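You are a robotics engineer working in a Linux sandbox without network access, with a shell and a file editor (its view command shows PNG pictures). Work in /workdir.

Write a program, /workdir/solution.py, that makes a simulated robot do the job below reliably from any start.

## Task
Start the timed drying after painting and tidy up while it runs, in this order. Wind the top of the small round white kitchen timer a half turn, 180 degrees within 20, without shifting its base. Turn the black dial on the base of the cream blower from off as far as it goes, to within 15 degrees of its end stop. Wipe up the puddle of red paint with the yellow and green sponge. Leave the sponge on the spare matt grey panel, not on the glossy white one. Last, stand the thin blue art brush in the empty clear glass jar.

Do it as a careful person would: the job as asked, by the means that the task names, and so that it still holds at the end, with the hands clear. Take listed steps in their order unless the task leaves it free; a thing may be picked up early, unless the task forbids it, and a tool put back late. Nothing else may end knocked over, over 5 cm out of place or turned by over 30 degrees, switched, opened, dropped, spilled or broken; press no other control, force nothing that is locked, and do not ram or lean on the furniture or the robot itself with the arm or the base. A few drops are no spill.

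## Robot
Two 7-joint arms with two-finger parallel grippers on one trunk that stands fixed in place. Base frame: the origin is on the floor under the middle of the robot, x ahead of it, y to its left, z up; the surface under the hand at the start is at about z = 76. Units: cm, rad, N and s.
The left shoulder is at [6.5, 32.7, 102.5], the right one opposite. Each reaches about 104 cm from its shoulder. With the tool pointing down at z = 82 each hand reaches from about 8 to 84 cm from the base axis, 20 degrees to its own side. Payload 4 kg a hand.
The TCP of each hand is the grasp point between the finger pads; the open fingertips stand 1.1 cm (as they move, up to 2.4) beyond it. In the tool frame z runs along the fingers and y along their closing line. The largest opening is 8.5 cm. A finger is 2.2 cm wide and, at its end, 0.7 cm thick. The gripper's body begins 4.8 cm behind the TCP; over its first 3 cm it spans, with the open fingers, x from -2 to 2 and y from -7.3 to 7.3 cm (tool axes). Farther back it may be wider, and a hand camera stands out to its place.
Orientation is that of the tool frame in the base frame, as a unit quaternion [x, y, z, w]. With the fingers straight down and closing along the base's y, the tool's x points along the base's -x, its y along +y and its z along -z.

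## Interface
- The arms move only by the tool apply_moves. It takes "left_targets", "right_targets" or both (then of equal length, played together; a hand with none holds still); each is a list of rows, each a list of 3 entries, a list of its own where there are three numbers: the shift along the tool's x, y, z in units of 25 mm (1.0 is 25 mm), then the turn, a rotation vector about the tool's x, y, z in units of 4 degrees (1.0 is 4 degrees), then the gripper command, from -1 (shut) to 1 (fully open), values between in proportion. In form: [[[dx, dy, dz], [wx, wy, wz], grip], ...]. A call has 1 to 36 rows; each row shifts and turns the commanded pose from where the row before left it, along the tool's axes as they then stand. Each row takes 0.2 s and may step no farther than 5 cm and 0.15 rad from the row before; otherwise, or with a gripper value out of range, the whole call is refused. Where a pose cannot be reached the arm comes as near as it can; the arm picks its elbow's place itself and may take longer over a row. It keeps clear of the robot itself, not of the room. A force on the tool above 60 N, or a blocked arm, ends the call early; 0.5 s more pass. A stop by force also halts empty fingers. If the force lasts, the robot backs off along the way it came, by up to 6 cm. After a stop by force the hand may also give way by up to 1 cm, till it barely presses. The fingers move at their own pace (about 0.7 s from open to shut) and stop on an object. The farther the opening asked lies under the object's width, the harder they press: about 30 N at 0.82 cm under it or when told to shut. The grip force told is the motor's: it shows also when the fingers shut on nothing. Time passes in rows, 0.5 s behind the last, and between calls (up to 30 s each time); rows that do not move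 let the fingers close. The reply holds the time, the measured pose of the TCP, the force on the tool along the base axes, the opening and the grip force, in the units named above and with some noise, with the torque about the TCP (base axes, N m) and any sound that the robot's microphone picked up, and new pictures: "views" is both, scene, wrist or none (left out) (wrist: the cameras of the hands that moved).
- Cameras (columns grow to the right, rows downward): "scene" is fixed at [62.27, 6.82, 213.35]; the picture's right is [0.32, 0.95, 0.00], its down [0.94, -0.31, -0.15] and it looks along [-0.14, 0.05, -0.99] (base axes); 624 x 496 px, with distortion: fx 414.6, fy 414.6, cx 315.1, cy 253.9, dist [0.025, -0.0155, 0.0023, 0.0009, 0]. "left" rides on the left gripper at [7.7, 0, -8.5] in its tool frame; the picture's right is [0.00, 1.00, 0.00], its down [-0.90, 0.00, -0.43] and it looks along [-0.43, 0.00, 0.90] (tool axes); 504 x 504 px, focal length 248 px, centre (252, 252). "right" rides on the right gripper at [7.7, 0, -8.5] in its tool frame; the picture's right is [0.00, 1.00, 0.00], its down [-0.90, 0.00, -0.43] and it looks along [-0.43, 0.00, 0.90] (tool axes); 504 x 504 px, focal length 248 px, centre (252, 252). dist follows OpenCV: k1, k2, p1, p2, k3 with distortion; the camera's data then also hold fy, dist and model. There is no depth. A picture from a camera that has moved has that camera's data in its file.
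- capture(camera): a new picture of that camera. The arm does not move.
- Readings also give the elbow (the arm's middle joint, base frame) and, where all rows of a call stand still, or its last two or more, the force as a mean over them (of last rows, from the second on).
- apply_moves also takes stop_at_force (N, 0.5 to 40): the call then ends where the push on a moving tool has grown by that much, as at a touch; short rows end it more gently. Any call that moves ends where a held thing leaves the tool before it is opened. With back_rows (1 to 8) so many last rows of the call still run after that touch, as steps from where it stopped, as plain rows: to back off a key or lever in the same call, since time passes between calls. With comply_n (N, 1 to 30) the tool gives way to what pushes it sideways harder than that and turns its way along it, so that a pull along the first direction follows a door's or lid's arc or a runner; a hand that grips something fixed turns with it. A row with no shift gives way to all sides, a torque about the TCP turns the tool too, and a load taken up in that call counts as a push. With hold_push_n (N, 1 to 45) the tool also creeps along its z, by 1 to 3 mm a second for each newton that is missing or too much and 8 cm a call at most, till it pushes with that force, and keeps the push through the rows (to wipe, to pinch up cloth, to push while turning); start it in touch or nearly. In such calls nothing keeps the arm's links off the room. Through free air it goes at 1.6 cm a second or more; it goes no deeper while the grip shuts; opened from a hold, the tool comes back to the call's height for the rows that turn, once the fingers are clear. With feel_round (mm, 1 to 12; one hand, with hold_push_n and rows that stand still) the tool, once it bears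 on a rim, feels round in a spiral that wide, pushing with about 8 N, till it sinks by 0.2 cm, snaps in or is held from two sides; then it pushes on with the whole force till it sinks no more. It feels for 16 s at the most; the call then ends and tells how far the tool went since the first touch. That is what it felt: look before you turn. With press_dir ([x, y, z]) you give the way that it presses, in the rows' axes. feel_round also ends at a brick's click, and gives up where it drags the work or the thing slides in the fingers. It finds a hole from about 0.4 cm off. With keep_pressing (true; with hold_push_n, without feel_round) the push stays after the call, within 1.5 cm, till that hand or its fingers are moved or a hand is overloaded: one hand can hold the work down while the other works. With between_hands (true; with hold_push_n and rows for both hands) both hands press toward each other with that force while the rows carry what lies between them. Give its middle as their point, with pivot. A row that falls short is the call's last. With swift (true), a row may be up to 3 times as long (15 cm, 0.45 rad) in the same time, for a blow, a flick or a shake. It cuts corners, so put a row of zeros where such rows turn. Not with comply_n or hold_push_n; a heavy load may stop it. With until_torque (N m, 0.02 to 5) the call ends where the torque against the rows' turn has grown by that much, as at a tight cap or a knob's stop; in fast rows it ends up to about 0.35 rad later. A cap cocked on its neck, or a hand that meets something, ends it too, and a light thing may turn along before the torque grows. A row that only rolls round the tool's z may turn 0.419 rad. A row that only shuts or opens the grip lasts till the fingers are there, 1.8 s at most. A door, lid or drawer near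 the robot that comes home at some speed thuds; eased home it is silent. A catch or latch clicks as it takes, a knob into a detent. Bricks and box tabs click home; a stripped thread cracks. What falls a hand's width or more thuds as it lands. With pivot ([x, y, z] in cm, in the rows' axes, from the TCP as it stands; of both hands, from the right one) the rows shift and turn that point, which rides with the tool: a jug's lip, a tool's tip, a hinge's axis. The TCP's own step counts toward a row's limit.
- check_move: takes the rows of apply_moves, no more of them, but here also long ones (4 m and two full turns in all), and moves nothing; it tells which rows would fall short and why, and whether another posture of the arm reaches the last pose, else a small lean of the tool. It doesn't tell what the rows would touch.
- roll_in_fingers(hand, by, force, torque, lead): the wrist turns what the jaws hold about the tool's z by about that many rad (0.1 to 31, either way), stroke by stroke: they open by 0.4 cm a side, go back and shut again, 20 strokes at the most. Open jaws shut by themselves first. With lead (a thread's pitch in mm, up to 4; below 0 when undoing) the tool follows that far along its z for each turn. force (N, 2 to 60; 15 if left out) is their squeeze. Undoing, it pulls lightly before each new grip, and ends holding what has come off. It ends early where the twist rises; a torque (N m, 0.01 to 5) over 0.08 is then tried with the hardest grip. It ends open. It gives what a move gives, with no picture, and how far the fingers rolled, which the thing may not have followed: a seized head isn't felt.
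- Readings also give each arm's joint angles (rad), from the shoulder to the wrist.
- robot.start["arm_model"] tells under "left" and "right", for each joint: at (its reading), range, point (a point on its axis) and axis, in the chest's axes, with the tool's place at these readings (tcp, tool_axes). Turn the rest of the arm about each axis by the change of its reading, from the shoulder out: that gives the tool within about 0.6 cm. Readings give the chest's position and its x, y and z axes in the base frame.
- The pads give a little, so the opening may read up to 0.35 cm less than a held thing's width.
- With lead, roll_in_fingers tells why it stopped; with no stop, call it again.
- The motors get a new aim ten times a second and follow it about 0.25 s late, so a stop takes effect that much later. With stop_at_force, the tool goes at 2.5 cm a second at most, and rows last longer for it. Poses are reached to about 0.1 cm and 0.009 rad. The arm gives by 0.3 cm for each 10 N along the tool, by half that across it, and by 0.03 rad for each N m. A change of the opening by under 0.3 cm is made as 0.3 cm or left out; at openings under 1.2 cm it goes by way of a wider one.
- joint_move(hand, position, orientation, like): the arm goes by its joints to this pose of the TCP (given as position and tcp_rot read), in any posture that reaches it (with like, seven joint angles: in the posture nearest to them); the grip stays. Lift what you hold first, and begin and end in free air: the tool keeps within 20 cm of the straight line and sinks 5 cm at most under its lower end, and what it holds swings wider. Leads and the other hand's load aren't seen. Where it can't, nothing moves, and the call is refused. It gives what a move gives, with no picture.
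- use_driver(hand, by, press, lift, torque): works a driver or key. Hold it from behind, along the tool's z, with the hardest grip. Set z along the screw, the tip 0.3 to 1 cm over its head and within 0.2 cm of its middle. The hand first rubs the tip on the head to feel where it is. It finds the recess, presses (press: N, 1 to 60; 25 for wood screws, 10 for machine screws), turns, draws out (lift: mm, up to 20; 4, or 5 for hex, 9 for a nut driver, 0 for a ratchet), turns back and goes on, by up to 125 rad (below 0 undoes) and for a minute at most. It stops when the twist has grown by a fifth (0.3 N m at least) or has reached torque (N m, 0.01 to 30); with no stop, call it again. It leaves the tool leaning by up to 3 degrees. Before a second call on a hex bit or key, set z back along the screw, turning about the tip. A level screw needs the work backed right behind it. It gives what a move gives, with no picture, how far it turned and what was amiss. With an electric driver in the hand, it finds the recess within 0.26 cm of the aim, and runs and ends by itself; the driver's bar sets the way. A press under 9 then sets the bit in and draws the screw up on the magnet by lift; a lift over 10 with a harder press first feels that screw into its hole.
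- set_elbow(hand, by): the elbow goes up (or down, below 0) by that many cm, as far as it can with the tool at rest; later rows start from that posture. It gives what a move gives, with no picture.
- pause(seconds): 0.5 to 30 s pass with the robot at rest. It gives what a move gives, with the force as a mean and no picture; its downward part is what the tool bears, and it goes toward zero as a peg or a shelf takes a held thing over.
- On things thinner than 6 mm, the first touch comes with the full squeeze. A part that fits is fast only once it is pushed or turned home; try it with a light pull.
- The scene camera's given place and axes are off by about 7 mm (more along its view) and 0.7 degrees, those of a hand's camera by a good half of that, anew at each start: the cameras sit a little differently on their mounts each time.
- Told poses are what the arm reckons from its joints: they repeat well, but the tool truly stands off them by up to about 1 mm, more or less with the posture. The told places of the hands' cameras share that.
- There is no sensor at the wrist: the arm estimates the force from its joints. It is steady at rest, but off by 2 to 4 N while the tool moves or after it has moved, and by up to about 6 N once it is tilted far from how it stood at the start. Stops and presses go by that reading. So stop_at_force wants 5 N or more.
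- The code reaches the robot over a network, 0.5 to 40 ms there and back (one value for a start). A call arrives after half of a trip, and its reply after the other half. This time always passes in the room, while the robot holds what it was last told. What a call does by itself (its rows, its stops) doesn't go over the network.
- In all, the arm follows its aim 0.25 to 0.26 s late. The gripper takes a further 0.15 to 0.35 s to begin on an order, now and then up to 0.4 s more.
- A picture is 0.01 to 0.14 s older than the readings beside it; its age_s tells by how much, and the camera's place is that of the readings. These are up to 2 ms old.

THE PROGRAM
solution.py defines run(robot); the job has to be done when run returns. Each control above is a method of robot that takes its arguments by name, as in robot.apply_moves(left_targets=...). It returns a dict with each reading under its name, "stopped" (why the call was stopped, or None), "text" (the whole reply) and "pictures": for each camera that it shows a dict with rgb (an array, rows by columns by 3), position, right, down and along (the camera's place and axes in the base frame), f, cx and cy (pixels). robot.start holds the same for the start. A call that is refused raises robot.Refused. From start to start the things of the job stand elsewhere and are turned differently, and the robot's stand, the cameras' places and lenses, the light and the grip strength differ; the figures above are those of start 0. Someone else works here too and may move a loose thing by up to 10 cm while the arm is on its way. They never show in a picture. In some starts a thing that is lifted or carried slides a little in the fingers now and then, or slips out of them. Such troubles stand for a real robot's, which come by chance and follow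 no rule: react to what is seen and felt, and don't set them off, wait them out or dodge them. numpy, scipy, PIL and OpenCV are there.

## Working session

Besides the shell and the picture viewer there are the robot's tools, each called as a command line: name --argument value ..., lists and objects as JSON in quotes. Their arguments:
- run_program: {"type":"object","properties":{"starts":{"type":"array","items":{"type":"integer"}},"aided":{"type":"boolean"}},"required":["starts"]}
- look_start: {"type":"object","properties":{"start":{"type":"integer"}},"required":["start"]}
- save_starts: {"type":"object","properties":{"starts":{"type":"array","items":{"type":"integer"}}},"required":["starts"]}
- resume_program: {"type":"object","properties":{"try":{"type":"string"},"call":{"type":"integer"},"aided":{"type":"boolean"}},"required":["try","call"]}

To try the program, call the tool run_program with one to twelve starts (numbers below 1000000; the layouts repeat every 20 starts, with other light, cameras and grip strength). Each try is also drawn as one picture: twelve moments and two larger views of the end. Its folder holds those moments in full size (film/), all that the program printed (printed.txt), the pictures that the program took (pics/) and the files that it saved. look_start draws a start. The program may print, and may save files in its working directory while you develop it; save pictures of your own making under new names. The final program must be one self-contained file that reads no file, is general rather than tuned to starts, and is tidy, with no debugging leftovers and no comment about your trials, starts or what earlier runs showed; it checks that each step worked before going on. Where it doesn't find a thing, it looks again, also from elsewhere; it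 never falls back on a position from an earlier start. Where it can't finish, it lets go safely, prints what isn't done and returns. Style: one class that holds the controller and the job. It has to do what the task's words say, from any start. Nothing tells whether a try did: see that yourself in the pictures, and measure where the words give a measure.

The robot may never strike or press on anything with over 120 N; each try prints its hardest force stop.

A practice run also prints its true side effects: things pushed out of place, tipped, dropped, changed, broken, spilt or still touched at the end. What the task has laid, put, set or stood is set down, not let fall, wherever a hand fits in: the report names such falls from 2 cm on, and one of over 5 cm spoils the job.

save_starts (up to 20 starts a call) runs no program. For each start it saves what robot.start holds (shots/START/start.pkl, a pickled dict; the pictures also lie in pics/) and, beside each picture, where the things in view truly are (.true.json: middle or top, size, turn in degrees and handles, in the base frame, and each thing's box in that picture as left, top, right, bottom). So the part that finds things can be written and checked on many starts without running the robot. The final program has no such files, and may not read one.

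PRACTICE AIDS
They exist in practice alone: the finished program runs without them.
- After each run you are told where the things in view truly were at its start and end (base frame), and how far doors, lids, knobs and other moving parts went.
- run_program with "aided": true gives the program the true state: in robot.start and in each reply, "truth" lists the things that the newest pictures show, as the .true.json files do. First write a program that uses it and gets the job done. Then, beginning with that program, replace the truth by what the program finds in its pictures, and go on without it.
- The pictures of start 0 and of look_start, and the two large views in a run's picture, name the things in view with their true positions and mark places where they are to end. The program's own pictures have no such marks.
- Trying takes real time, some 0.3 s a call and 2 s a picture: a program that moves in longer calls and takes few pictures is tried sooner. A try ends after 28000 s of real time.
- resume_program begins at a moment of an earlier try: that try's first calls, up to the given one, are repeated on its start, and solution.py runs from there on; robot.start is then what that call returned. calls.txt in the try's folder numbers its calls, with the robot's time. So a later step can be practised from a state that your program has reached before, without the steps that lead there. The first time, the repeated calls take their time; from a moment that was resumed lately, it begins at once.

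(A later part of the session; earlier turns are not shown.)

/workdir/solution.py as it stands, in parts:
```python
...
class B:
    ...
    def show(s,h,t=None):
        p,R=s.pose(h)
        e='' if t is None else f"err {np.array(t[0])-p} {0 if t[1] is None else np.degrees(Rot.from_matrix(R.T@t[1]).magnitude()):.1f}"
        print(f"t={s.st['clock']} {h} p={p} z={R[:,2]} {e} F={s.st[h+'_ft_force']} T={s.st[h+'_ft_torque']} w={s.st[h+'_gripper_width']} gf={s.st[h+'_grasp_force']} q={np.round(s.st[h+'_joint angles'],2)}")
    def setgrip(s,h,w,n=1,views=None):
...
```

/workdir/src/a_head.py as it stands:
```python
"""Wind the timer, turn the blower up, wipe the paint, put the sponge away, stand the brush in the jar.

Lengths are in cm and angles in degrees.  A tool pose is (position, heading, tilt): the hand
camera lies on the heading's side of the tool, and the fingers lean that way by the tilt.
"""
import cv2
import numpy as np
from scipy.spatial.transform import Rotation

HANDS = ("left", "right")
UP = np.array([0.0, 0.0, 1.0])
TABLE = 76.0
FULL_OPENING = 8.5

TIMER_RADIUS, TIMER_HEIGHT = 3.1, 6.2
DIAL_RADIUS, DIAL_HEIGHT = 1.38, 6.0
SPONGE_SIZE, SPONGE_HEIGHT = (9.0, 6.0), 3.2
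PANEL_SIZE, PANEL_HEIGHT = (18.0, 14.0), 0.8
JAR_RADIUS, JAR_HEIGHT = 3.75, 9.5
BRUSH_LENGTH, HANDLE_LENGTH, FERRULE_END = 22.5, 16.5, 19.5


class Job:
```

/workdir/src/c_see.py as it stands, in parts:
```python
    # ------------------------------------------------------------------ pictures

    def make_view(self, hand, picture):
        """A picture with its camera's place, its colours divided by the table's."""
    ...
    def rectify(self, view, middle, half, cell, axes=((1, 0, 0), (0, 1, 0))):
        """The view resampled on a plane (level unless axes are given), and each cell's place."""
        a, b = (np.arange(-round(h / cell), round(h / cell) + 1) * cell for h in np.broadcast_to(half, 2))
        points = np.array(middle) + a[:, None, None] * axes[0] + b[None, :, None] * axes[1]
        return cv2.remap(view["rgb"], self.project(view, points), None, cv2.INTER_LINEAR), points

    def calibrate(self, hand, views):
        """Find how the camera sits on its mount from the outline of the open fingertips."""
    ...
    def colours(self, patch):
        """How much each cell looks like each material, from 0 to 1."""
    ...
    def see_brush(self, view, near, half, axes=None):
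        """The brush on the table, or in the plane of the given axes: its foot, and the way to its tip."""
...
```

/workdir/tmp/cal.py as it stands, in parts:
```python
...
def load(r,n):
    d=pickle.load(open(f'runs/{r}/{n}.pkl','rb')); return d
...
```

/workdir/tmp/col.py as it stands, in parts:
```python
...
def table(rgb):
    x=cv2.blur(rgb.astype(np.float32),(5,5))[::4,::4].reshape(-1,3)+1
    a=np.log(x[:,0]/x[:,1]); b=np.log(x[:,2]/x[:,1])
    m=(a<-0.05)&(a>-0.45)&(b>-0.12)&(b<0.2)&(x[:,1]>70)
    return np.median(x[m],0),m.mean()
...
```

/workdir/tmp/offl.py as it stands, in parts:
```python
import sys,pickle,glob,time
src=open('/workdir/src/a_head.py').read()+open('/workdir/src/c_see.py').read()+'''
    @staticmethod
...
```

```bash
cd /workdir && cat > src/b_move.py <<'E'
    def __init__(self, robot):
        self.robot = robot
        self.state = dict(robot.start)
        self.arms = {hand: self.read_arm(hand) for hand in HANDS}
        self.grip = {hand: self.grip_command(self.opening(hand)) for hand in HANDS}
        self.at = {}            # each hand's last pose
        self.leaning = {}       # the commanded pose of a hand that presses on something
        self.taken_from = {}    # the pose at which a hand picked up what it holds
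        self.known = {}         # where each thing was last seen
        self.table_tint = {}
        self.mount_error = {hand: np.zeros(3) for hand in HANDS}

    # ------------------------------------------------------------------ geometry

    @staticmethod
    def direction(heading):
        return np.array([np.cos(np.radians(heading)), np.sin(np.radians(heading)), 0.0])

    @staticmethod
    def wrap(angle, period=360):
        return (angle + period / 2) % period - period / 2

    @staticmethod
    def level(point, height):
        """The point moved to this height over the table."""
        return np.array([point[0], point[1], TABLE + height])

    @staticmethod
    def apart(a, b):
        return float(np.hypot(a[0] - b[0], a[1] - b[1]))

    @staticmethod
    def tool_axes(heading, tilt):
        return Rotation.from_euler("ZY", [heading, -tilt], degrees=True).as_matrix() * [1, -1, -1]

    @staticmethod
    def other(hand):
        return HANDS[hand == "left"]

    def bearing(self, hand, point):
        """The heading from the shoulder to a point."""
        way = point - self.arms[hand]["points"][1]
        return np.degrees(np.arctan2(way[1], way[0]))

    def read_arm(self, hand):
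        model = self.state["arm_model"][hand]
        chest, origin = np.array(self.state["chest axes"], float), np.array(self.state["chest position"], float)
        axes = np.array(model["axis"]) @ chest
        return {"zero": np.array(model["at"]), "range": np.array(model["range"]).T,
                "points": np.array(model["point"]) @ chest + origin,
                "axes": axes / np.linalg.norm(axes, axis=1, keepdims=True),
                "tcp": np.array(model["tcp"]) @ chest + origin,
                "tool": Rotation.from_matrix((np.array(model["tool_axes"]) @ chest).T).as_matrix()}

    def forward(self, hand, joints):
        """The tool's place and axes at these joint angles, and each joint's place and axis."""
        arm = self.arms[hand]
        turns = Rotation.from_rotvec(arm["axes"] * (joints - arm["zero"])[:, None]).as_matrix()
        turn, shift, points, axes = np.eye(3), np.zeros(3), [], []
        for point, axis, own_turn in zip(arm["points"], arm["axes"], turns):
            points.append(turn @ point + shift)
            axes.append(turn @ axis)
            turn = turn @ own_turn
            shift = points[-1] - turn @ point
        return turn @ arm["tcp"] + shift, turn @ arm["tool"], np.array(points), np.array(axes)

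    def posture(self, hand, position, heading, tilt):
        """Elbow-up joint angles for a pose, and their room to the limits in rad (below 0: out of reach)."""
        axes, (low, high) = self.tool_axes(heading, tilt), self.arms[hand]["range"]
        bearing = self.bearing(hand, position - 31 * axes[:, 2])
        side = 1 if hand == "left" else -1
        joints = np.array([-side * np.radians(bearing), 0.6, 0, 1.2, 0, 1.0,
                           np.radians(self.wrap(heading - bearing))])
        for step in range(50):
            tcp, tool, points, joint_axes = self.forward(hand, joints)
            error = np.r_[(position - tcp) / 30, Rotation.from_matrix(axes @ tool.T).as_rotvec()]
            if step > 20 and abs(error).max() < 1e-3:
                return joints, float(np.minimum(joints - low, high - joints).min())
            jacobian = np.vstack([np.cross(joint_axes, tcp - points).T / 30, joint_axes.T])
            inverse = jacobian.T @ np.linalg.inv(jacobian @ jacobian.T + 1e-3 * np.eye(6))
            relax = -joints * [0, 0, 0.3, 0, 0.15, 0, 0.03] * (step < 20)
            change = inverse @ (error - jacobian @ relax) + relax
            joints = np.clip(joints + change / max(1, abs(change).max() / 0.3), low, high)
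        return joints, -float(abs(error).max())

    def hand_balls(self, position, heading, tilt, opening):
        """The hand from the pads back to the wrist as balls: their middles and radii."""
        balls = [(0, 0, -8, 3.9), (0, 0, -14, 4.6), (0, 0, -22, 4.8), (0, 0, -31, 5.5),
                 (7.8, 0, -8.6, 2.7), (5.5, 0, -16.3, 3.2), (-4, 0, -10.3, 2.5)]
        for side in (1, -1):
            balls += [(0, side * (opening / 2 + 0.6), 0, 1.3), (0, side * (opening / 2 + 1.4), -3.2, 1.6),
                      (0, side * (opening / 4 + 3.6), -6.3, 2.0)]
        balls = np.array(balls)
        return balls[:, :3] @ self.tool_axes(heading, tilt).T + position, balls[:, 3]

    def clearance(self, position, heading, tilt, opening, but=None):
        """How far the hand stays from the jar, the timer and the robot's own deck."""
        middles, radii = self.hand_balls(position, heading, tilt, opening)
        gaps = [(middles[:, 0] - DECK_FRONT, middles[:, 2] - DECK_TOP)]
        for name, radius, height in (("jar", JAR_RADIUS, JAR_HEIGHT), ("timer", TIMER_RADIUS, TIMER_HEIGHT)):
            if name in self.known and name != but:
                beside = np.linalg.norm((middles - self.known[name]["place"])[:, :2], axis=1) - radius
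                gaps.append((beside, middles[:, 2] - TABLE - height))
        return min((np.hypot(beside.clip(0), above.clip(0)) - radii).min() for beside, above in gaps)

    def ease(self, hand, position, heading, tilt, opening, but=None):
        """How well a pose suits the arm: 1 with room to spare all round, 0 or less if it won't do."""
        return min(self.posture(hand, position, heading, tilt)[1] / 0.3,
                   self.clearance(position, heading, tilt, opening, but) / 1.5, 1)

    # ------------------------------------------------------------------ moving

    def pose(self, hand):
        return (np.array(self.state[hand + "_position"], float),
                Rotation.from_quat(self.state[hand + "_tcp_rot"]).as_matrix())

    def opening(self, hand):
        return self.state[hand + "_gripper_width"]

    def force(self, hand):
        return np.array(self.state[hand + "_ft_force"], float)

    @staticmethod
    def grip_command(opening):
        return float(np.clip(2 * opening / FULL_OPENING - 1, -1, 1))

    def play(self, hand, rows, **options):
        """Send rows of (shift, turn) in the tool's axes; False if the call ended early."""
        rows = [[(shift / 2.5).tolist(), (np.degrees(turn) / 4).tolist(), self.grip[hand]] for shift, turn in rows]
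        for first in range(0, len(rows), 36):
            self.state.update(self.robot.apply_moves(**{hand + "_targets": rows[first:first + 36]}, **options))
            if self.state["stopped"]:
                return False
        return True

    def fingers(self, hand, opening):
        self.grip[hand] = self.grip_command(opening)
        self.play(hand, [(np.zeros(3), np.zeros(3))])

    def move(self, hand, *poses, step=4.5, turn=8.0, pressing=False, rest=1, **options):
        """Go through poses in straight lines; a bare position keeps the heading and tilt.

        While it presses, the arm gives, so the next move goes on from the commanded pose.
        """
        position, axes = self.leaning.pop(hand, None) or self.pose(hand)
        last, rows = np.r_[position, self.at[hand][1:]], []
        for pose in poses:
            goal = np.r_[pose[0], pose[1:]] if isinstance(pose, tuple) else np.r_[pose, last[3:]]
            count = max(np.linalg.norm((goal - last)[:3]) / step, np.linalg.norm((goal - last)[3:]) / turn)
            for point in np.linspace(last, goal, int(count) + 2)[1:]:
                twist = Rotation.from_matrix(axes.T @ self.tool_axes(*point[3:])).as_rotvec()
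                parts = int(np.linalg.norm(twist) / 0.148) + 1
                for _ in range(parts):
                    rows.append((axes.T @ (point[:3] - position) / parts, twist / parts))
                    axes = axes @ Rotation.from_rotvec(twist / parts).as_matrix()
                position = point[:3]
            last = goal
        whole = self.play(hand, rows + [(np.zeros(3), np.zeros(3))] * rest, **options)
        if whole and pressing:
            self.leaning[hand] = position, axes
        reached, tool = self.pose(hand)
        heading = last[3] + self.wrap(np.degrees(np.arctan2(tool[0, 1], -tool[1, 1])) - last[3])
        tilt = np.degrees(np.arctan2(tool[2, 0], -tool[2, 2]))
        there = pressing or (np.linalg.norm(reached - position) < 0.6
                             and np.hypot(heading - last[3], tilt - last[4]) < 4)
        self.at[hand] = (last[:3], *last[3:]) if whole and there else (reached, heading, tilt)
        return whole and there

    def swing(self, hand, position, heading, tilt):
        """Go by the joints into the elbow-up posture for a pose."""
        joints, _ = self.posture(hand, position, heading, tilt)
        orientation = Rotation.from_matrix(self.tool_axes(heading, tilt)).as_quat()
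        self.state.update(self.robot.joint_move(hand=hand, position=position.tolist(),
                                                orientation=orientation.tolist(), like=joints.tolist()))
        self.leaning.pop(hand, None)
        self.at[hand] = position, heading, tilt
        self.check(np.linalg.norm(self.pose(hand)[0] - position) < 1.5, f"the {hand} arm did not get there")

    def unwound(self, hand, position, heading):
        """The same heading, counted the way round that the wrist can turn."""
        bearing = self.bearing(hand, position)
        return bearing + self.wrap(heading - bearing)

    def travel(self, hand, position, heading, tilt, height=TRAVEL_HEIGHT):
        """Go to a pose in free air, over the top of what stands on the table."""
        start, old_heading, old_tilt = self.at[hand]
        goal = position, self.unwound(hand, position, heading), tilt
        poses = [goal]
        if self.apart(start, position) > 6 or abs(goal[1] - old_heading) > 30:
            poses = [self.level(start, max(height, start[2] - TABLE)),
                     (self.level(position, max(height, position[2] - TABLE)), *goal[1:]), goal]
        if not self.move(hand, *poses):
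            self.check(not self.state["stopped"], f"the {hand} arm was stopped: {self.state['stopped']}")
            self.swing(hand, self.level(position, max(height + 4, position[2] - TABLE)), *goal[1:])
            self.check(self.move(hand, goal), f"the {hand} arm can't reach its goal")

    def home(self, hand):
        return np.array([42.0, 36.0 if hand == "left" else -36.0, TABLE + 36]), 0.0, 0.0

    def go_home(self, hand):
        self.travel(hand, *self.home(hand))
        if self.opening(hand) < FULL_OPENING - 0.3:
            self.fingers(hand, FULL_OPENING)

    def feel_down(self, hand, position):
        """Go slowly to a place; True if something was touched on the way."""
        return not self.move(hand, position, step=0.5, stop_at_force=6)

    def lift(self, hand, by):
        return self.move(hand, self.pose(hand)[0] + by * UP, step=2.5)

    @staticmethod
    def check(condition, trouble):
        if not condition:
            raise RuntimeError(trouble)

E
cat > src/d_job.py <<'E'
    # ------------------------------------------------------------------ finding

    def look(self, hand):
        return self.make_view(hand, self.robot.capture(camera=hand)["pictures"][hand])

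    def spot(self, name, view, near=None, half=None, **options):
        """Seek a thing in a view, round a place or all over the table, and remember where it is."""
        if near is None:
            near, half = (58, 0), (40, 80)
        found = getattr(self, "see_" + name)(view, near, half, **options)
        if found:
            self.known[name] = found
        return found

    def viewpoints(self, hand):
        side = 1 if hand == "left" else -1
        return [(np.array([x, side * y, TABLE + z], float), side * heading, tilt)
                for x, y, z, heading, tilt in ((42, 36, 36, 0, 0), (58, 12, 34, 0, 32), (40, 10, 30, 0, 0),
                                               (38, 54, 34, 0, 0), (60, 36, 30, 0, 30), (38, 24, 26, -60, 10),
                                               (66, 4, 26, -15, 35))]

    def survey(self):
        """Bring both arms into a known posture, calibrate their cameras and look the table over."""
        for hand in HANDS:
            position, axes = self.pose(hand)
            way = axes.T @ (self.home(hand)[0] - position)
            count = int(np.linalg.norm(way) / 4) + 1
            self.grip[hand] = 1.0
            self.play(hand, [(way / count, np.zeros(3))] * count)
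        for hand in HANDS:
            self.swing(hand, *self.home(hand))
        views = []
        for hand in reversed(HANDS):
            own = []
            for pose in self.viewpoints(hand)[2::-1]:
                self.travel(hand, *pose)
                own.append(self.look(hand))
            self.calibrate(hand, own)
            views += own
        for name in ("timer", "dial", "puddle", "sponge", "panel", "jar", "brush"):
            found = [self.spot(name, view) for view in views]
            if any(found):
                self.known[name] = max(filter(None, found), key=lambda thing: thing["score"])

    def find(self, name):
        """Where a thing was last seen; if it is lost, the empty hands seek it from one place after another."""
        if name in self.known:
            return self.known[name]
        hands = [hand for hand in HANDS if hand not in self.taken_from]
        for hand in hands:
            self.go_home(hand)
        for poses in zip(*map(self.viewpoints, hands)):
            for hand, pose in zip(hands, poses):
                self.travel(hand, *pose)
                found = self.spot(name, self.look(hand))
                self.go_home(hand)
                if found:
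                    return found
        raise RuntimeError(f"the {name} can't be found")

    def close_in(self, name, plan, tolerance):
        """Put open fingers round a thing, looking at every stage, since it may be moved meanwhile.

        The plan gives the hand, the grasp pose and the opening for a thing as seen.
        """
        hand = None
        for _ in range(6):
            thing = self.find(name)
            new_hand, (position, heading, tilt), opening = plan(thing)
            if hand and hand != new_hand:
                self.go_home(hand)
            hand = new_hand
            self.travel(hand, position + 12 * UP - 0.13 * tilt * self.direction(heading), heading, tilt)
            self.fingers(hand, opening)
            for height, reach, leeway in ((4.5, 18, 2.5), (0, 14, 1.5), (0, 14, tolerance)):
                seen = self.spot(name, self.look(hand), thing["place"], reach)
                if not seen or self.apart(seen["place"], thing["place"]) > leeway:
                    break
                thing = seen
                _, (position, new_heading, _), _ = plan(thing, (hand, heading, tilt))
                if abs(self.wrap(new_heading - heading)) > 12:
                    break
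                heading = new_heading
                goal = position + height * UP, self.unwound(hand, position, heading), tilt
                if height or leeway == tolerance:
                    self.move(hand, goal, step=2.5)
                elif not self.move(hand, (position + 4 * UP, *goal[1:])) or self.feel_down(hand, position):
                    break
            else:
                return hand
            self.lift(hand, max(0, position[2] + 12 - self.pose(hand)[0][2]))
            if not seen:
                self.travel(hand, self.level(position, 28) - 0.2 * tilt * self.direction(heading), heading, tilt)
                if not self.spot(name, self.look(hand), thing["place"], 25):
                    del self.known[name]
        raise RuntimeError(f"the fingers can't get round the {name}")

    # ------------------------------------------------------------------ timer and dial

    def plan_turn(self, name, position, hands, stroke, tilts, opening):
        """The most upright tool that can sweep a stroke about the upright through a place."""
        options = []
        for hand in hands:
            for tilt in tilts:
                for swerve in (0, 12, -12):
                    middle = self.bearing(hand, position) + swerve
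                    ease = min(self.ease(hand, position, middle + part * stroke, tilt, opening, name)
                               for part in (-0.5, 0, 0.5))
                    options.append((ease, hand, middle + stroke / 2, tilt))
                    if ease == 1:
                        return options[-1][1:]
        ease, *stance = max(options)
        self.check(ease > 0, f"the {name} is out of reach")
        return stance

    def plan_timer(self, timer, stance=None):
        position = self.level(timer["place"], TIMER_HEIGHT)
        hands = HANDS if position[1] > 0 else HANDS[::-1]
        hand, heading, tilt = stance or self.plan_turn("timer", position, hands, WINDING / 3,
                                                       (0, 12, 22, 30, 38), FULL_OPENING)
        return hand, (position, heading, tilt), FULL_OPENING

    def wind_timer(self):
        """Wind clockwise in strokes, bearing down so that the table holds the loose base."""
        hand = self.close_in("timer", self.plan_timer, 0.6)
        position, heading, tilt = self.at[hand]
        stood = self.known["timer"]["place"]
        while self.wound < WINDING - 8:
            stroke = min(WINDING / 3 + 2, WINDING - self.wound)
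            self.check(self.move(hand, (position, heading, tilt)), "the hand met something at the timer")
            idle = self.force(hand)[2]
            self.fingers(hand, 0)
            self.check(abs(self.opening(hand) - 2 * TIMER_RADIUS) < 0.5, "the timer isn't in the fingers")
            pressed = position - 0.3 * self.direction(self.bearing(hand, position))
            for depth in (1.2, 1.5, 1.8):
                self.move(hand, pressed - depth * UP, step=0.4, pressing=True, rest=2)
                if self.force(hand)[2] - idle > 12:
                    break
            self.check(self.force(hand)[2] - idle > 6, "the timer's base isn't held down")
            whole = self.move(hand, (pressed - depth * UP, heading - stroke, tilt), pressing=True)
            self.wound += heading - self.at[hand][1]
            self.move(hand, position, step=0.6, pressing=True, rest=0)
            self.fingers(hand, FULL_OPENING)
            self.check(whole, "the hand met something while winding")
            seen = self.spot("timer", self.look(hand), position, 3)
            self.check(seen and self.apart(seen["place"], stood) < 1.0, "the timer's base did not stay put")
            position = self.level(seen["place"], TIMER_HEIGHT)
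        self.lift(hand, 12)
        if hand != "left":
            self.go_home(hand)

    def plan_dial(self, dial, stance=None):
        position = self.level(dial["place"], DIAL_HEIGHT + 0.5)
        hand, heading, tilt = stance or self.plan_turn("dial", position, HANDS, DIAL_STROKE, range(30, 67, 4), 5.0)
        return hand, (position, heading, tilt), 5.0

    def turn_dial(self):
        """Turn clockwise in strokes until the pointer goes no farther."""
        hand = self.close_in("dial", self.plan_dial, 0.6)
        position, heading, tilt = self.at[hand]
        for _ in range(7):
            pointer = self.known["dial"]["heading"]
            self.fingers(hand, 0)
            self.check(abs(self.opening(hand) - 2 * DIAL_RADIUS) < 0.6, "the dial isn't in the fingers")
            self.move(hand, (position, heading - DIAL_STROKE, tilt), turn=4, pressing=True, until_torque=0.25)
            self.fingers(hand, 5.0)
            self.move(hand, (position, heading, tilt))
            seen = self.spot("dial", self.look(hand), position, 2)
            self.check(seen, "the dial went out of sight")
            gain = self.wrap(pointer - seen["heading"])
            self.dialled += gain
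            if gain < 7 and self.dialled > 60:
                break
            position = self.plan_dial(seen, (hand, heading, tilt))[1][0]
            self.move(hand, position)
        else:
            raise RuntimeError("the dial did not come to its stop")
        self.move(hand, position + 4 * UP, position + 12 * UP - 8 * self.direction(heading))
        self.go_home(hand)

    # ------------------------------------------------------------------ sponge

    def plan_sponge(self, sponge, stance=None):
        """From above, across its width."""
        position = self.level(sponge["place"], SPONGE_HEIGHT + self.ground(sponge["place"]))
        if stance:
            hand, heading, tilt = stance
            return hand, (position, heading + self.wrap(sponge["heading"] - heading, 180), tilt), FULL_OPENING
        hand = "left" if self.find("panel")["place"][1] > 0 else "right"
        headings = self.wrap(sponge["heading"] + np.array([0, 180]))
        heading = max(headings, key=lambda h: self.ease(hand, position, h, 0, FULL_OPENING) - abs(h) / 1000)
        return hand, (position, heading, 0), FULL_OPENING

    def on_panel(self, point, margin):
        panel = self.find("panel")
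        way = [self.direction(panel["heading"] + turn) @ (point - panel["place"]) for turn in (0, 90)]
        return bool(np.all(np.abs(way) < np.array(PANEL_SIZE) / 2 - margin))

    def ground(self, point):
        return PANEL_HEIGHT * self.on_panel(point, 0)

    def take_sponge(self):
        """The hand that holds the sponge, after picking it up if need be."""
        if not self.taken_from:
            hand = self.close_in("sponge", self.plan_sponge, 0.8)
            self.taken_from[hand] = self.at[hand]
            self.fingers(hand, SPONGE_SIZE[1] - 2.2)
            self.lift(hand, CARRY_GAP)
            self.check_sponge(hand)
        return next(iter(self.taken_from))

    def check_sponge(self, hand):
        """The sponge's green top has to show between the pads.  Returns the view."""
        view = self.look(hand)
        position, axes = self.pose(hand)
        patch, _ = self.rectify(view, position + 2 * axes[:, 0], (1.5, 1.0), 0.2, axes.T[:2])
        self.check(self.colours(patch)["green"].mean() > 0.5 and self.state[hand + "_grasp_force"] > 1.5,
                   "the sponge isn't in the fingers")
        return view

    def carry_sponge(self, hand, place, heading):
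        """Take the sponge over a place: just above the table, unless the way there is too tight."""
        start, old_heading, _ = self.at[hand]
        goal = self.level(place, SPONGE_HEIGHT + CARRY_GAP)
        heading = self.unwound(hand, goal, heading)
        way = np.linspace(np.r_[start[:2], goal[2], old_heading], np.r_[goal, heading], 15)
        tight = (min(self.clearance(point[:3], point[3], 0, SPONGE_SIZE[1]) for point in way[1:-1]) < 0.5
                 or min(self.apart(point, self.known[name]["place"]) for point in way[1:-1]
                        for name in ("jar", "timer") if name in self.known) < 9.5)
        self.travel(hand, goal, heading, 0, height=SPONGE_HEIGHT + (JAR_HEIGHT + 2.5 if tight else CARRY_GAP))
        return self.check_sponge(hand)

    def obstacles(self, view, puddle):
        """The places round the puddle where something other than the sponge lies on the table."""
        patch, points = self.rectify(view, puddle["place"], 13, 0.25)
        seen = self.colours(patch)
        paint = cv2.fillConvexPoly(np.zeros(patch.shape[:2], np.uint8),
                                   np.int32((puddle["outline"] - points[0, 0])[:, 1::-1] / 0.25), 1)
        sponge = cv2.dilate(np.uint8(seen["green"] > 0.8), np.ones((17, 17)))
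        taken = (seen["table"] < 0.3) & (cv2.dilate(paint, np.ones((7, 7))) == 0) & (sponge == 0)
        return points[cv2.erode(np.uint8(taken), np.ones((2, 2))) > 0]

    def plan_wipe(self, hand, outline, obstacles):
        """The heading and the turning points of a to-and-fro wipe that covers the paint and meets the least."""
        length, width = SPONGE_SIZE
        options = []
        for heading in range(-120, 121, 10):
            axes = np.array([self.direction(heading), self.direction(heading + 90)])
            low, high = (outline @ axes.T).min(axis=0), (outline @ axes.T).max(axis=0)
            middle = (low + high) / 2
            for overrun in (3.0, 2.0, 1.0):
                swing = np.maximum((high - low - SPONGE_SIZE) / 2 + [0.8, overrun], [0.3, 2.0])
                swept = np.all(np.abs(obstacles @ axes.T - middle) < swing + [length / 2 + 0.5, width / 2 + 0.5], 1)
                corners = [self.level((middle + swing * signs) @ axes, SPONGE_HEIGHT)
                           for signs in ((-1, -1), (-1, 1), (1, 1), (1, -1))]
                room = min(self.clearance(corner, heading, 0, width) for corner in corners)
                cost = swept.sum() / 8 + 6 * max(0, 1.5 - room) - overrun + swing[0] + abs(heading) / 90
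                options.append((cost, heading, corners))
        return min(options, key=lambda option: option[0])[1:]

    def wipe_puddle(self):
        puddle = self.find("puddle")
        hand = self.plan_sponge(self.find("sponge"))[0]
        self.travel(hand, self.level(puddle["place"], 24) - [3, 0, 0], 0, 8)
        view = self.look(hand)
        puddle = self.spot("puddle", view, puddle["place"], 12) or puddle
        if "jar" in self.known:
            self.spot("jar", view, self.known["jar"]["place"], 12)
        obstacles, paint = self.obstacles(view, puddle), puddle["outline"]
        hand = self.take_sponge()
        for _ in range(4):
            heading, (a, b, c, d) = self.plan_wipe(hand, paint, obstacles)
            self.carry_sponge(hand, a, heading)
            idle = self.force(hand)[2]
            self.move(hand, a + 0.5 * UP, step=1.5, rest=0)
            for depth in (0.35, 0.55, 0.75):
                self.move(hand, a - depth * UP, step=0.4, pressing=True, rest=2)
                if self.force(hand)[2] - idle > 5:
                    break
            path = [corner - depth * UP for corner in (b, c, d, a, b, d, c, a)]
            self.check(self.move(hand, *path, step=1.8, pressing=True), "the wipe was cut short")
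            self.lift(hand, CARRY_GAP + depth)
            view = self.carry_sponge(hand, puddle["place"] - 7.5 * self.direction(heading), heading)
            paint = self.paint_left(view, puddle)
            if len(paint) == 0:
                return
        raise RuntimeError("some paint is still on the table")

    def paint_left(self, view, puddle):
        """The places where red still shows on the table, in and round the puddle's outline."""
        patch, points = self.rectify(view, puddle["place"], 10, 0.2)
        near = cv2.fillConvexPoly(np.zeros(patch.shape[:2], np.uint8),
                                  np.int32((puddle["outline"] - points[0, 0])[:, 1::-1] / 0.2), 1)
        red = np.uint8(self.colours(patch)["red"] > 0.1) & cv2.dilate(near, np.ones((15, 15)))
        return points[cv2.erode(red, np.ones((2, 2))) > 0]

    def put_sponge_away(self):
        hand = self.take_sponge()
        for _ in range(4):
            panel = self.find("panel")
            view = self.carry_sponge(hand, panel["place"] - [6, 0, 0], 0)
            seen = self.spot("panel", view, panel["place"], 12, least=0.4)
            if not seen:
                self.lift(hand, 14)
                seen = self.spot("panel", self.check_sponge(hand), panel["place"], 20, least=0.4)
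            if not seen:
                del self.known["panel"]
            elif self.apart(seen["place"], panel["place"]) < 2.5:
                break
        else:
            raise RuntimeError("the panel can't be made out")
        self.carry_sponge(hand, seen["place"], 0)
        self.feel_down(hand, self.level(seen["place"], SPONGE_HEIGHT + PANEL_HEIGHT - 0.2))
        self.fingers(hand, FULL_OPENING)
        del self.taken_from[hand], self.known["sponge"]
        self.lift(hand, 16)
        view = self.look(hand)
        self.spot("panel", view, seen["place"], 14, least=0.4)
        self.spot("sponge", view, seen["place"], 14)
        self.check(self.on_panel(self.find("sponge")["place"], 4.0), "the sponge isn't on the panel")
        self.go_home(hand)

    # ------------------------------------------------------------------ brush

    def plan_brush(self, brush, stance=None):
        """By the thick of the handle, the camera over the bristles, leaning only to clear the jar."""
        def grasp(tilt):
            reach = PAD_REACH - 0.05
            place = brush["foot"] + (BRUSH_GRIP - reach * np.sin(np.radians(tilt))) * brush["way"]
            return self.level(place, 0.1 + reach * np.cos(np.radians(tilt)) + abs(np.sin(np.radians(tilt))))

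        if stance:
            hand, heading, tilt = stance
            return hand, (grasp(tilt), heading + self.wrap(brush["heading"] - heading), tilt), 3.5
        hands = HANDS if brush["place"][1] > -5 else HANDS[::-1]
        options = [(self.ease(hand, grasp(tilt), brush["heading"], tilt, 3.5) - abs(tilt) / 60 - rank / 2, hand, tilt)
                   for rank, hand in enumerate(hands) for tilt in (0, 8, 16, 24, -12)]
        _, hand, tilt = max(options)
        return hand, (grasp(tilt), brush["heading"], tilt), 3.5

    def brush_pose(self, held, jar, heading, out, height):
        """The tool pose that sets the held brush's foot this far out from the jar's axis and this high."""
        foot, way = held
        tilt = min(90 - BRUSH_LEAN + np.degrees(np.arctan2(way[2], way[0])), 80)
        place = self.level(jar["place"] + out * self.direction(heading), height)
        return place - self.tool_axes(heading, tilt) @ foot, heading, tilt

    def plan_standing(self, hand, held, jar):
        """The side from which the hand comes to the jar."""
        def ease(heading):
            poses = [self.brush_pose(held, jar, heading, *foot) for foot in (FOOT_OVER_JAR, FOOT_IN_JAR)]
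            poses.append((poses[1][0] - 10 * self.tool_axes(*poses[1][1:])[:, 2], *poses[1][1:]))
            room = min(self.posture(hand, *pose)[1] for pose in poses)
            gap = min(self.clearance(*pose, 4.0, "jar") for pose in poses)
            return min(room, 0.6, gap / 5) - abs(self.wrap(heading - self.bearing(hand, jar["place"]))) / 1000

        heading = max(range(-180, 180, 15), key=ease)
        self.check(ease(heading) > -0.15, "the jar is out of reach")
        return self.unwound(hand, jar["place"], heading)

    def plan_watching(self, hand, jar, heading):
        """Poses from which this hand sees the jar and the other hand's brush from the side, best first."""
        joints = np.array(self.state[self.other(hand) + "_joint angles"])
        tcp, _, points, _ = self.forward(self.other(hand), joints)
        corners = [points[1], points[3], points[5], tcp, tcp - 14 * UP]
        arm = np.concatenate([np.linspace(a, b, 8) for a, b in zip(corners, corners[1:])])
        options = []
        for side in range(-180, 180, 15):
            pose = self.level(jar["place"] + 22 * self.direction(side), 28), side, -20
            across = abs(np.sin(np.radians(side - heading)))
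            if across > 0.55:
                way = np.linspace(self.at[hand][0], pose[0], 6)
                middles = np.concatenate([self.hand_balls(*pose, FULL_OPENING)[0], way, way + 25 * UP])
                gap = np.linalg.norm(middles[:, None] - arm, axis=2).min()
                fit = min(self.ease(hand, *pose, FULL_OPENING), (gap - 12) / 6)
                if fit > 0:
                    options.append((fit + across / 2, pose))
        return [pose for _, pose in sorted(options, key=lambda option: -option[0])]

    def watch(self, hand):
        """The jar, and the brush's foot and way in the tool's axes, as the other hand sees them."""
        view = self.look(self.other(hand))
        position, axes = self.pose(hand)
        brush = self.see_brush(view, position, 20, axes.T[::2])
        held = brush and (axes.T @ (brush["foot"] - position), axes.T @ brush["way"])
        return self.spot("jar", view, self.known["jar"]["place"], 13), held

    def check_brush(self, hand):
        self.check(0.3 < self.opening(hand) < 1.4, "the brush isn't in the fingers")

    def take_brush(self):
        hand = self.close_in("brush", self.plan_brush, 0.7)
        self.taken_from[hand] = self.at[hand]
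        position, axes = self.pose(hand)
        brush = self.known.pop("brush")
        self.fingers(hand, 0)
        self.check_brush(hand)
        self.lift(hand, 4)
        self.check_brush(hand)
        return hand, (axes.T @ (brush["foot"] - position) * [1, 0, 1], axes.T @ brush["way"] * [1, 0, 1])

    def aim_brush(self, hand, held):
        """Hold the brush's foot over the jar's mouth, watched by the other hand.  Returns how it lies in the hand."""
        watcher, heading, posts = self.other(hand), None, []
        for _ in range(7):
            jar = self.find("jar")
            if heading is None:
                heading = self.plan_standing(hand, held, jar)
            pose = self.brush_pose(held, jar, heading, *FOOT_OVER_JAR)
            self.travel(hand, *pose, height=JAR_HEIGHT + BRUSH_GRIP + 4)
            self.check_brush(hand)
            if not posts:
                posts = self.plan_watching(watcher, jar, heading)
                self.check(posts, "there is no place to watch the jar from")
            self.travel(watcher, *posts[0])
            seen, now_held = self.watch(hand)
            if not seen or not now_held:
                self.check_brush(hand)
                posts.pop(0)
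                self.go_home(watcher)
                continue
            held = now_held
            if self.apart(seen["place"], jar["place"]) > 4:
                self.go_home(watcher)
                heading, posts = None, []
            elif np.linalg.norm(self.brush_pose(held, seen, heading, *FOOT_OVER_JAR)[0] - pose[0]) < 2.5:
                return heading, held
        raise RuntimeError("the brush can't be lined up with the jar")

    def through_mouth(self, foot, way, jar):
        """Whether a brush passes down through the jar's mouth."""
        depth = TABLE + JAR_HEIGHT - foot[2]
        return (depth > 3 and way[2] > 0.5 and self.apart(foot, jar["place"]) < JAR_RADIUS + 0.5
                and self.apart(foot + way * depth / way[2], jar["place"]) < JAR_RADIUS + 0.5)

    def stand_brush(self):
        self.find("jar")
        hand, held = self.take_brush()
        for _ in range(3):
            heading, held = self.aim_brush(hand, held)
            jar = self.known["jar"]
            poses = [self.brush_pose(held, jar, heading, *foot) for foot in
                     (FOOT_OVER_JAR, (0, JAR_HEIGHT - 1.5), (FOOT_IN_JAR[0], 2.5), FOOT_IN_JAR)]
            self.check(self.clearance(*poses[-1], 1.0) > 0, "the brush is held too short to reach the jar's bottom")
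            self.move(hand, *poses[:-1], step=2, stop_at_force=8)
            self.feel_down(hand, poses[-1][0])
            self.check_brush(hand)
            seen, now_held = self.watch(hand)
            held = now_held or held
            position, axes = self.pose(hand)
            foot = position + axes @ held[0]
            if seen and foot[2] < TABLE + 2.2 and self.through_mouth(foot, axes @ held[1], seen):
                break
            self.lift(hand, JAR_HEIGHT + 3)
        else:
            raise RuntimeError("the brush doesn't go into the jar")
        self.fingers(hand, 4.0)
        del self.taken_from[hand]
        self.move(hand, position - 10 * axes[:, 2], step=2)
        self.check(all(self.blue_in_mouth(self.look(each)) for each in HANDS), "the brush doesn't stand in the jar")

    def blue_in_mouth(self, view):
        """Whether the brush's handle crosses the jar's mouth in this view."""
        patch, points = self.rectify(view, self.known["jar"]["place"], JAR_RADIUS + 0.5, 0.1)
        inside = np.linalg.norm(points - self.known["jar"]["place"], axis=2) < JAR_RADIUS + 0.5
        return self.colours(patch)["blue"][inside].sum() * 0.1 ** 2 > 0.5

    # ------------------------------------------------------------------ the whole job

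    def let_go(self):
        """Set down what a hand still holds where it was picked up, and clear both hands."""
        for hand in list(self.at):
            if hand not in self.taken_from:
                if self.opening(hand) < FULL_OPENING - 0.3:
                    self.fingers(hand, min(FULL_OPENING, self.opening(hand) + 2.5))
                self.lift(hand, max(0, TABLE + TRAVEL_HEIGHT - self.pose(hand)[0][2]))
                self.go_home(hand)
        for hand, (position, heading, tilt) in list(self.taken_from.items()):
            if self.opening(hand) > 0.3 and self.state[hand + "_grasp_force"] > 1.5:
                self.lift(hand, max(0, TABLE + JAR_HEIGHT + BRUSH_GRIP + 4 - self.pose(hand)[0][2]))
                self.travel(hand, position + 4 * UP, heading, tilt, height=JAR_HEIGHT + BRUSH_GRIP + 4)
                self.feel_down(hand, position)
                self.fingers(hand, min(FULL_OPENING, 2 * self.opening(hand) + 2))
            del self.taken_from[hand]
            self.lift(hand, 12)
            self.go_home(hand)

    def attempt(self, step, tries):
        for _ in range(tries):
            try:
                step()
                return True
            except (RuntimeError, self.robot.Refused) as trouble:
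                print(f"{step.__name__}: {trouble}")
            try:
                self.let_go()
            except (RuntimeError, self.robot.Refused) as trouble:
                print(f"letting go: {trouble}")
                return False
        return False

    def run(self):
        self.wound = self.dialled = 0.0
        steps = [("look the table over", self.survey, 2),
                 ("wind the timer", self.wind_timer, 3),
                 ("turn the blower's dial", self.turn_dial, 3),
                 ("wipe up the paint", self.wipe_puddle, 4),
                 ("leave the sponge on the grey panel", self.put_sponge_away, 4),
                 ("stand the brush in the jar", self.stand_brush, 4)]
        for number, (_, step, tries) in enumerate(steps):
            if not self.attempt(step, tries):
                print("Not done: " + "; ".join(text for text, _, _ in steps[number:]))
                return
        print("All done.")


def run(robot):
    Job(robot).run()
E
python - <<'E'
s=open('/workdir/src/a_head.py').read()
s=s.replace('''FULL_OPENING = 8.5
''','''DECK_FRONT, DECK_TOP = 17.0, 90.0   # the robot's own deck, which the arms stand on
FULL_OPENING = 8.5
PAD_REACH = 2.4                     # shut fingertips beyond the TCP
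''').replace('''19.5

''','''19.5

TRAVEL_HEIGHT = 19.0                # of the TCP over the table
CARRY_GAP = 3.5                     # under the carried sponge
WINDING = 191.0                     # the base creeps a little, and the timer runs down during the job
DIAL_STROKE = 40.0
BRUSH_GRIP = 14.0                   # from the handle's end
BRUSH_LEAN = 22.0
FOOT_OVER_JAR = (0.0, JAR_HEIGHT + 4.0)     # the brush's foot: out from the jar's axis, and over the table
FOOT_IN_JAR = (-1.8, 0.6)

''')
open('/workdir/src/a_head.py','w').write(s)
E
cat > src/z_dev.py <<'E'


# ---- development wrapper
import builtins, pickle, traceback, time
_log = open('log.txt', 'a')
np.set_printoptions(precision=2, suppress=True, linewidth=200)
_print = builtins.print
def log(*a): _print(*a, file=_log, flush=True)
def print(*a): log('PRINT', *a); _print(*a)
class Dev(Job):
    n = 0
    truth = {}
    def tr(self, rep):
        for t in rep.get('truth', []) or []:
            if 'pebble' not in t['name']: self.truth[t['name']] = t
    def play(self, hand, rows, **o):
        r = super().play(hand, rows, **o); s = self.state
        heard = [l for l in s['text'].split('\n') if l.startswith('heard')]
        p, R = self.pose(hand)
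        log(f"  t={s['clock']:.1f} {hand[0]} n={len(rows)} p={p} h={np.degrees(np.arctan2(R[0,1],-R[1,1])):.1f} t={np.degrees(np.arctan2(R[2,0],-R[2,2])):.1f} F={s[hand+'_ft_force']} Tz={s[hand+'_ft_torque'][2]} w={self.opening(hand)} g={s[hand+'_grasp_force']}", o or '', s['stopped'] or '', heard or '')
        return r
    def swing(self, hand, *a):
        log('  SWING', hand, a); super().swing(hand, *a)
    def look(self, hand):
        rep = self.robot.capture(camera=hand); self.truth = {}; self.tr(rep); self.n += 1
        pickle.dump(dict(pic=rep['pictures'][hand], cam=hand, pose=self.pose(hand), truth=list(self.truth.values()), error=self.mount_error[hand], tint=self.table_tint.get(hand), width=self.opening(hand)), open('v%02d.pkl' % self.n, 'wb'))
        v = self.make_view(hand, rep['pictures'][hand]); v['n'] = self.n; v['truth'] = self.truth
        log(f'  LOOK v{self.n:02d}', hand, {k: t['now'] for k, t in self.truth.items() if 'now' in t} or '', {'base': self.truth['kitchen timer'].get('yaw')} if 'kitchen timer' in self.truth else '')
        return v
    def spot(self, name, view, *a, **k):
        f = super().spot(name, view, *a, **k)
        t = view['truth'].get({'timer': 'dial', 'dial': 'blower dial', 'panel': 'bare panel', 'jar': 'rinsing jar', 'brush': 'art brush'}.get(name, name))
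        if f or a: log(f"  SPOT {name} v{view['n']:02d}", f and '%s s=%.2f h=%.0f' % (f['place'][:2], f['score'], f.get('heading', 0)), ('err %s' % (f['place'][:2] - (t.get('centre') or t['top'])[:2])) if f and t else '')
        return f
    def watch(self, hand):
        r = super().watch(hand); p, R = self.pose(hand); t = self.truth.get('art brush')
        log('  WATCH', r[1], ('err', p + R @ (r[1][0] + 11.25 * r[1][1]) - t['centre']) if t and r[1] else ''); return r
    def paint_left(self, *a):
        r = super().paint_left(*a); log('  PAINT', len(r)); return r
    def attempt(self, step, tries):
        t = time.process_time(); log('STEP', step.__name__, self.state['clock']); r = super().attempt(step, tries)
        log('END', step.__name__, r, self.state['clock'], 'cpu %.1f' % (time.process_time() - t), 'wound', self.wound, 'dialled', self.dialled); return r
def run(robot):
    try: Dev(robot).run()
    except Exception: log(traceback.format_exc()); raise
E
cat > mk.sh <<'E'
#!/bin/sh
cd /workdir
cat src/a_head.py src/b_move.py src/c_see.py src/d_job.py > final.py
if [ "$1" = final ]; then cp final.py solution.py; else cat final.py src/z_dev.py > solution.py; fi
python -m py_compile solution.py && wc -l final.py
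E
chmod +x mk.sh; ./mk.sh; cat > tmp/t2.py <<'E'
import sys,pickle,time,types
exec(open('/workdir/final.py').read())
np.set_printoptions(precision=2,suppress=True,linewidth=170)
j=Job(types.SimpleNamespace(start=pickle.load(open('/workdir/shots/1/start.pkl','rb'))))
if __name__=='__main__':
  for h in HANDS:
    print(j.forward(h,np.array(j.state[h+'_joint angles']))[0],j.pose(h)[0])
    for p in j.viewpoints(h): t=time.time(); print(h,p,j.posture(h,*p),'%.3f'%(time.time()-t))
    for hd in (-150,-90,90,150): print(hd,j.posture(h,j.home(h)[0],hd,0))
  for x,y in((57,10),(70,-8),(72,17),(79.5,5),(84.5,0)): print(x,y,j.plan_timer({'place':np.array([x,y,81])}))
  for x,y in((91.8,5.9),(91.8,.9),(91.8,10.9),(96.8,.9),(96.8,-4)): print(x,y,j.plan_dial({'place':np.array([x,y,81])}))
  held=(np.array([-14,0,1.92]),np.array([1.,0,0]))
  for x,y in((24,35.6),(25.5,8.7),(46,16),(42,38),(35,20)):
    t=time.time(); jar={'place':np.array([x,y,85.5])}; j.known['jar']=jar; hd=j.plan_standing('left',held,jar); q,m=j.posture('left',*j.brush_pose(held,jar,hd,*FOOT_OVER_JAR))
    j.state['left_joint angles']=q; j.at['right']=j.home('right'); print(x,y,hd,q,m,[p[1] for p in j.plan_watching('right',jar,hd)],'%.1f'%(time.time()-t))
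E
python tmp/t2.py
```

```text
979 final.py
[ 43.74  32.18 111.65] [ 43.76  32.21 111.7 ]
left (array([ 42.,  36., 112.]), 0, 0) (array([-0.09,  0.11, -0.  ,  1.5 ,  0.  ,  1.53,  0.09]), 0.5136067082278635) 0.008
left (array([ 58.,  12., 110.]), 0, 32) (array([ 0.6 ,  0.25,  0.1 ,  1.54,  0.31,  0.88, -0.66]), 0.9913975476364858) 0.007
left (array([ 40.,  10., 106.]), 0, 0) (array([ 0.61,  0.25,  0.02,  1.53, -0.01,  1.37, -0.59]), 0.6739011637656973) 0.007
left (array([ 38.,  54., 110.]), 0, 0) (array([-0.6 ,  0.17, -0.02,  1.5 ,  0.  ,  1.47,  0.58]), 0.5672590634008168) 0.007
left (array([ 60.,  36., 106.]), 0, 30) (array([-0.1 ,  0.22, -0.02,  1.7 , -0.06,  0.7 ,  0.11]), 0.8289105787493425) 0.007
left (array([ 38.,  24., 102.]), -60, 10) (array([ 0.1 ,  0.01, -0.04,  1.95, -0.16,  1.07,  0.97]), 0.5809455621738686) 0.006
left (array([ 66.,   4., 102.]), -15, 35) (array([ 0.58,  0.5 ,  0.11,  1.46,  0.16,  0.59, -0.35]), 1.0673409485975596) 0.007
-150 (array([ 0.84,  0.16,  1.12,  1.53, -0.15,  1.54, -3.05]), -0.35097080910636674)
-90 (array([ 0.63,  1.04,  2.36,  1.46, -0.89,  2.04, -3.05]), -0.32511171245451853)
90 (array([-0.01,  0.11,  0.09,  1.5 , -0.01,  1.53, -1.47]), 0.5134962039553217)
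150 (array([-1.05,  0.6 , -1.71,  1.47,  0.6 ,  1.73,  3.05]), -0.028797899929672653)
[ 45.55  -6.68 113.19] [ 45.52  -6.65 113.23]
right (array([ 42., -36., 112.]), 0, 0) (array([-0.09,  0.11, -0.  ,  1.5 ,  0.  ,  1.53,  0.09]), 0.5134592312334993) 0.007
right (array([ 58., -12., 110.]), 0, 32) (array([ 0.6 ,  0.25,  0.09,  1.54,  0.32,  0.88, -0.66]), 0.9920244996809657) 0.007
right (array([ 40., -10., 106.]), 0, 0) (array([ 0.6 ,  0.25,  0.01,  1.53, -0.  ,  1.37, -0.59]), 0.6737783258073635) 0.007
right (array([ 38., -54., 110.]), 0, 0) (array([-0.59,  0.17, -0.01,  1.5 ,  0.  ,  1.47,  0.58]), 0.5671164982450834) 0.006
right (array([ 60., -36., 106.]), 0, 30) (array([-0.09,  0.22, -0.02,  1.7 , -0.06,  0.7 ,  0.11]), 0.8293003273150659) 0.006
right (array([ 38., -24., 102.]), 60, 10) (array([ 0.14,  0.01, -0.01,  1.95, -0.16,  1.07,  0.97]), 0.5804710249352576) 0.007
right (array([ 66.,  -4., 102.]), 15, 35) (array([ 0.58,  0.5 ,  0.1 ,  1.46,  0.16,  0.59, -0.35]), 1.0678920424701317) 0.006
-150 (array([-0.06,  0.11,  0.03,  1.5 , -0.  ,  1.53, -2.53]), 0.5134081102009913)
-90 (array([-0.07,  0.11,  0.02,  1.5 , -0.  ,  1.53, -1.48]), 0.5134254119558277)
90 (array([-0.11,  0.11, -0.02,  1.5 ,  0.  ,  1.53,  1.65]), 0.5134559257202136)
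150 (array([-0.12,  0.11, -0.04,  1.5 ,  0.  ,  1.53,  2.7 ]), 0.3540400231106111)
57 10 ('left', (array([57. , 10. , 82.2]), np.float64(7.226091642067267), 0), 8.5)
70 -8 ('right', (array([70. , -8. , 82.2]), np.float64(53.61813856272761), 0), 8.5)
72 17 ('left', (array([72. , 17. , 82.2]), np.float64(17.871986238346896), 0), 8.5)
79.5 5 ('left', (array([79.5,  5. , 82.2]), np.float64(10.724083609323692), 22), 8.5)
84.5 0 ('right', (array([84.5,  0. , 82.2]), np.float64(54.99644971562783), 38), 8.5)
91.8 5.9 ('left', (array([91.8,  5.9, 82.5]), np.float64(2.2341930158146006), 42), 5.0)
91.8 0.9 ('left', (array([91.8,  0.9, 82.5]), np.float64(-0.732505075051435), 46), 5.0)
91.8 10.9 ('left', (array([91.8, 10.9, 82.5]), np.float64(5.302608448921587), 38), 5.0)
96.8 0.9 ('left', (array([96.8,  0.9, 82.5]), np.float64(0.3163851798670514), 58), 5.0)
96.8 -4 ('right', (array([96.8, -4. , 82.5]), np.float64(38.03295410815511), 54), 5.0)
24 35.6 75.00000000000001 [ 0.26  0.5  -1.09  2.4   0.66  1.83  3.05] -0.0061446380466768985 [-45, -60] 0.5Traceback (most recent call last):
  File "/workdir/tmp/t2.py", line 14, in <module>
    t=time.time(); jar={'place':np.array([x,y,85.5])}; j.known['jar']=jar; hd=j.plan_standing('left',held,jar); q,m=j.posture('left',*j.brush_pose(held,jar,hd,*FOOT_OVER_JAR))
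                                                                              ~~~~~~~~~~~~~~~^^^^^^^^^^^^^^^^^
  File "<string>", line 819, in plan_standing
  File "<string>", line 249, in check
RuntimeError: the jar is out of reach
```

```bash
cd /workdir && python - <<'E'
s=open('src/b_move.py').read()
s=s.replace('''        joints = np.array([-side * np.radians(bearing), 0.6, 0, 1.2, 0, 1.0,
                           np.radians(self.wrap(heading - bearing))])''','''        roll = self.wrap(heading - bearing) * np.cos(np.radians(tilt)) ** 2
        joints = np.array([-side * np.radians(bearing), 0.6, 0, 1.2, 0, 1.0, -side * np.radians(roll)])''')
open('src/b_move.py','w').write(s)
E
./mk.sh; python tmp/t2.py | tail -8; wc -l src/*; cat > tmp/t3.py <<'E'
from t2 import *
held=(np.array([-14,0,1.92]),np.array([1.,0,0]))
for x,y in((24,35.6),(25.5,8.7),(46,16),(42,38),(35,20)):
    jar={'place':np.array([x,y,85.5])}; j.known['jar']=jar
    print(x,y,' '.join('%d:%.2f/%.0f'%(hd,min(j.posture('left',*j.brush_pose(held,jar,hd,*f))[1] for f in (FOOT_OVER_JAR,FOOT_IN_JAR)),j.clearance(*j.brush_pose(held,jar,hd,*FOOT_IN_JAR),4,'jar')) for hd in range(-180,180,30)))
E
python tmp/t3.py
```

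```text
979 final.py
91.8 10.9 ('left', (array([91.8, 10.9, 82.5]), np.float64(5.302608448921587), 38), 5.0)
96.8 0.9 ('left', (array([96.8,  0.9, 82.5]), np.float64(0.3163851798670514), 58), 5.0)
96.8 -4 ('right', (array([96.8, -4. , 82.5]), np.float64(38.03295410815511), 54), 5.0)
24 35.6 -90.0 [-1.15  0.41 -0.19  2.17 -0.51  1.63  2.78] 0.27774637130196833 [-45] 0.4
25.5 8.7 -135.0 [-0.01  0.49 -0.24  2.02 -0.82  1.51  2.56] 0.49489902888689885 [-45, -60, -30, -75, -90, -15, -180] 0.4
46 16 -90.0 [-0.45  0.55 -0.35  1.93 -1.08  1.25  2.38] 0.6049700805895528 [-180, -165, -150, -135, 165] 0.5
42 38 -75.0 [-0.98  0.55 -0.28  1.9  -0.87  1.48  2.46] 0.5649554053553261 [-135, -120, -150] 0.5
35 20 -120.0 [-0.39  0.56 -0.25  1.87 -0.71  1.61  2.53] 0.42823703074957375 [-45, -60, -75, -165] 0.4
   34 src/a_head.py
  216 src/b_move.py
  211 src/c_see.py
  518 src/d_job.py
   45 src/z_dev.py
 1024 total
24 35.6 -180:0.08/4 -150:0.14/3 -120:0.24/3 -90:0.25/2 -60:0.08/-0 -30:-0.38/-2 0:-0.65/-2 30:-0.65/-2 60:-0.17/-0 90:0.18/2 120:0.24/3 150:0.20/3
25.5 8.7 -180:0.13/6 -150:0.40/4 -120:0.29/4 -90:-0.28/3 -60:-0.65/1 -30:-0.30/-2 0:-0.02/-2 30:0.36/-2 60:0.28/1 90:0.03/3 120:-0.11/4 150:-0.05/4
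46 16 -180:-0.63/26 -150:-0.01/25 -120:0.40/25 -90:0.57/23 -60:0.12/14 -30:-0.32/8 0:-0.14/7 30:0.31/8 60:0.58/14 90:0.17/23 120:-0.17/25 150:-0.80/25
42 38 -180:-0.29/22 -150:-0.14/21 -120:0.08/21 -90:0.40/19 -60:0.40/11 -30:-0.06/7 0:-0.44/6 30:-0.41/7 60:0.10/11 90:0.46/19 120:0.24/21 150:-0.03/21
35 20 -180:-0.05/15 -150:0.15/14 -120:0.43/14 -90:0.27/12 -60:-0.27/7 -30:-0.62/4 0:-0.30/4 30:-0.00/4 60:0.39/7 90:0.25/12 120:0.00/14 150:-0.14/14
```

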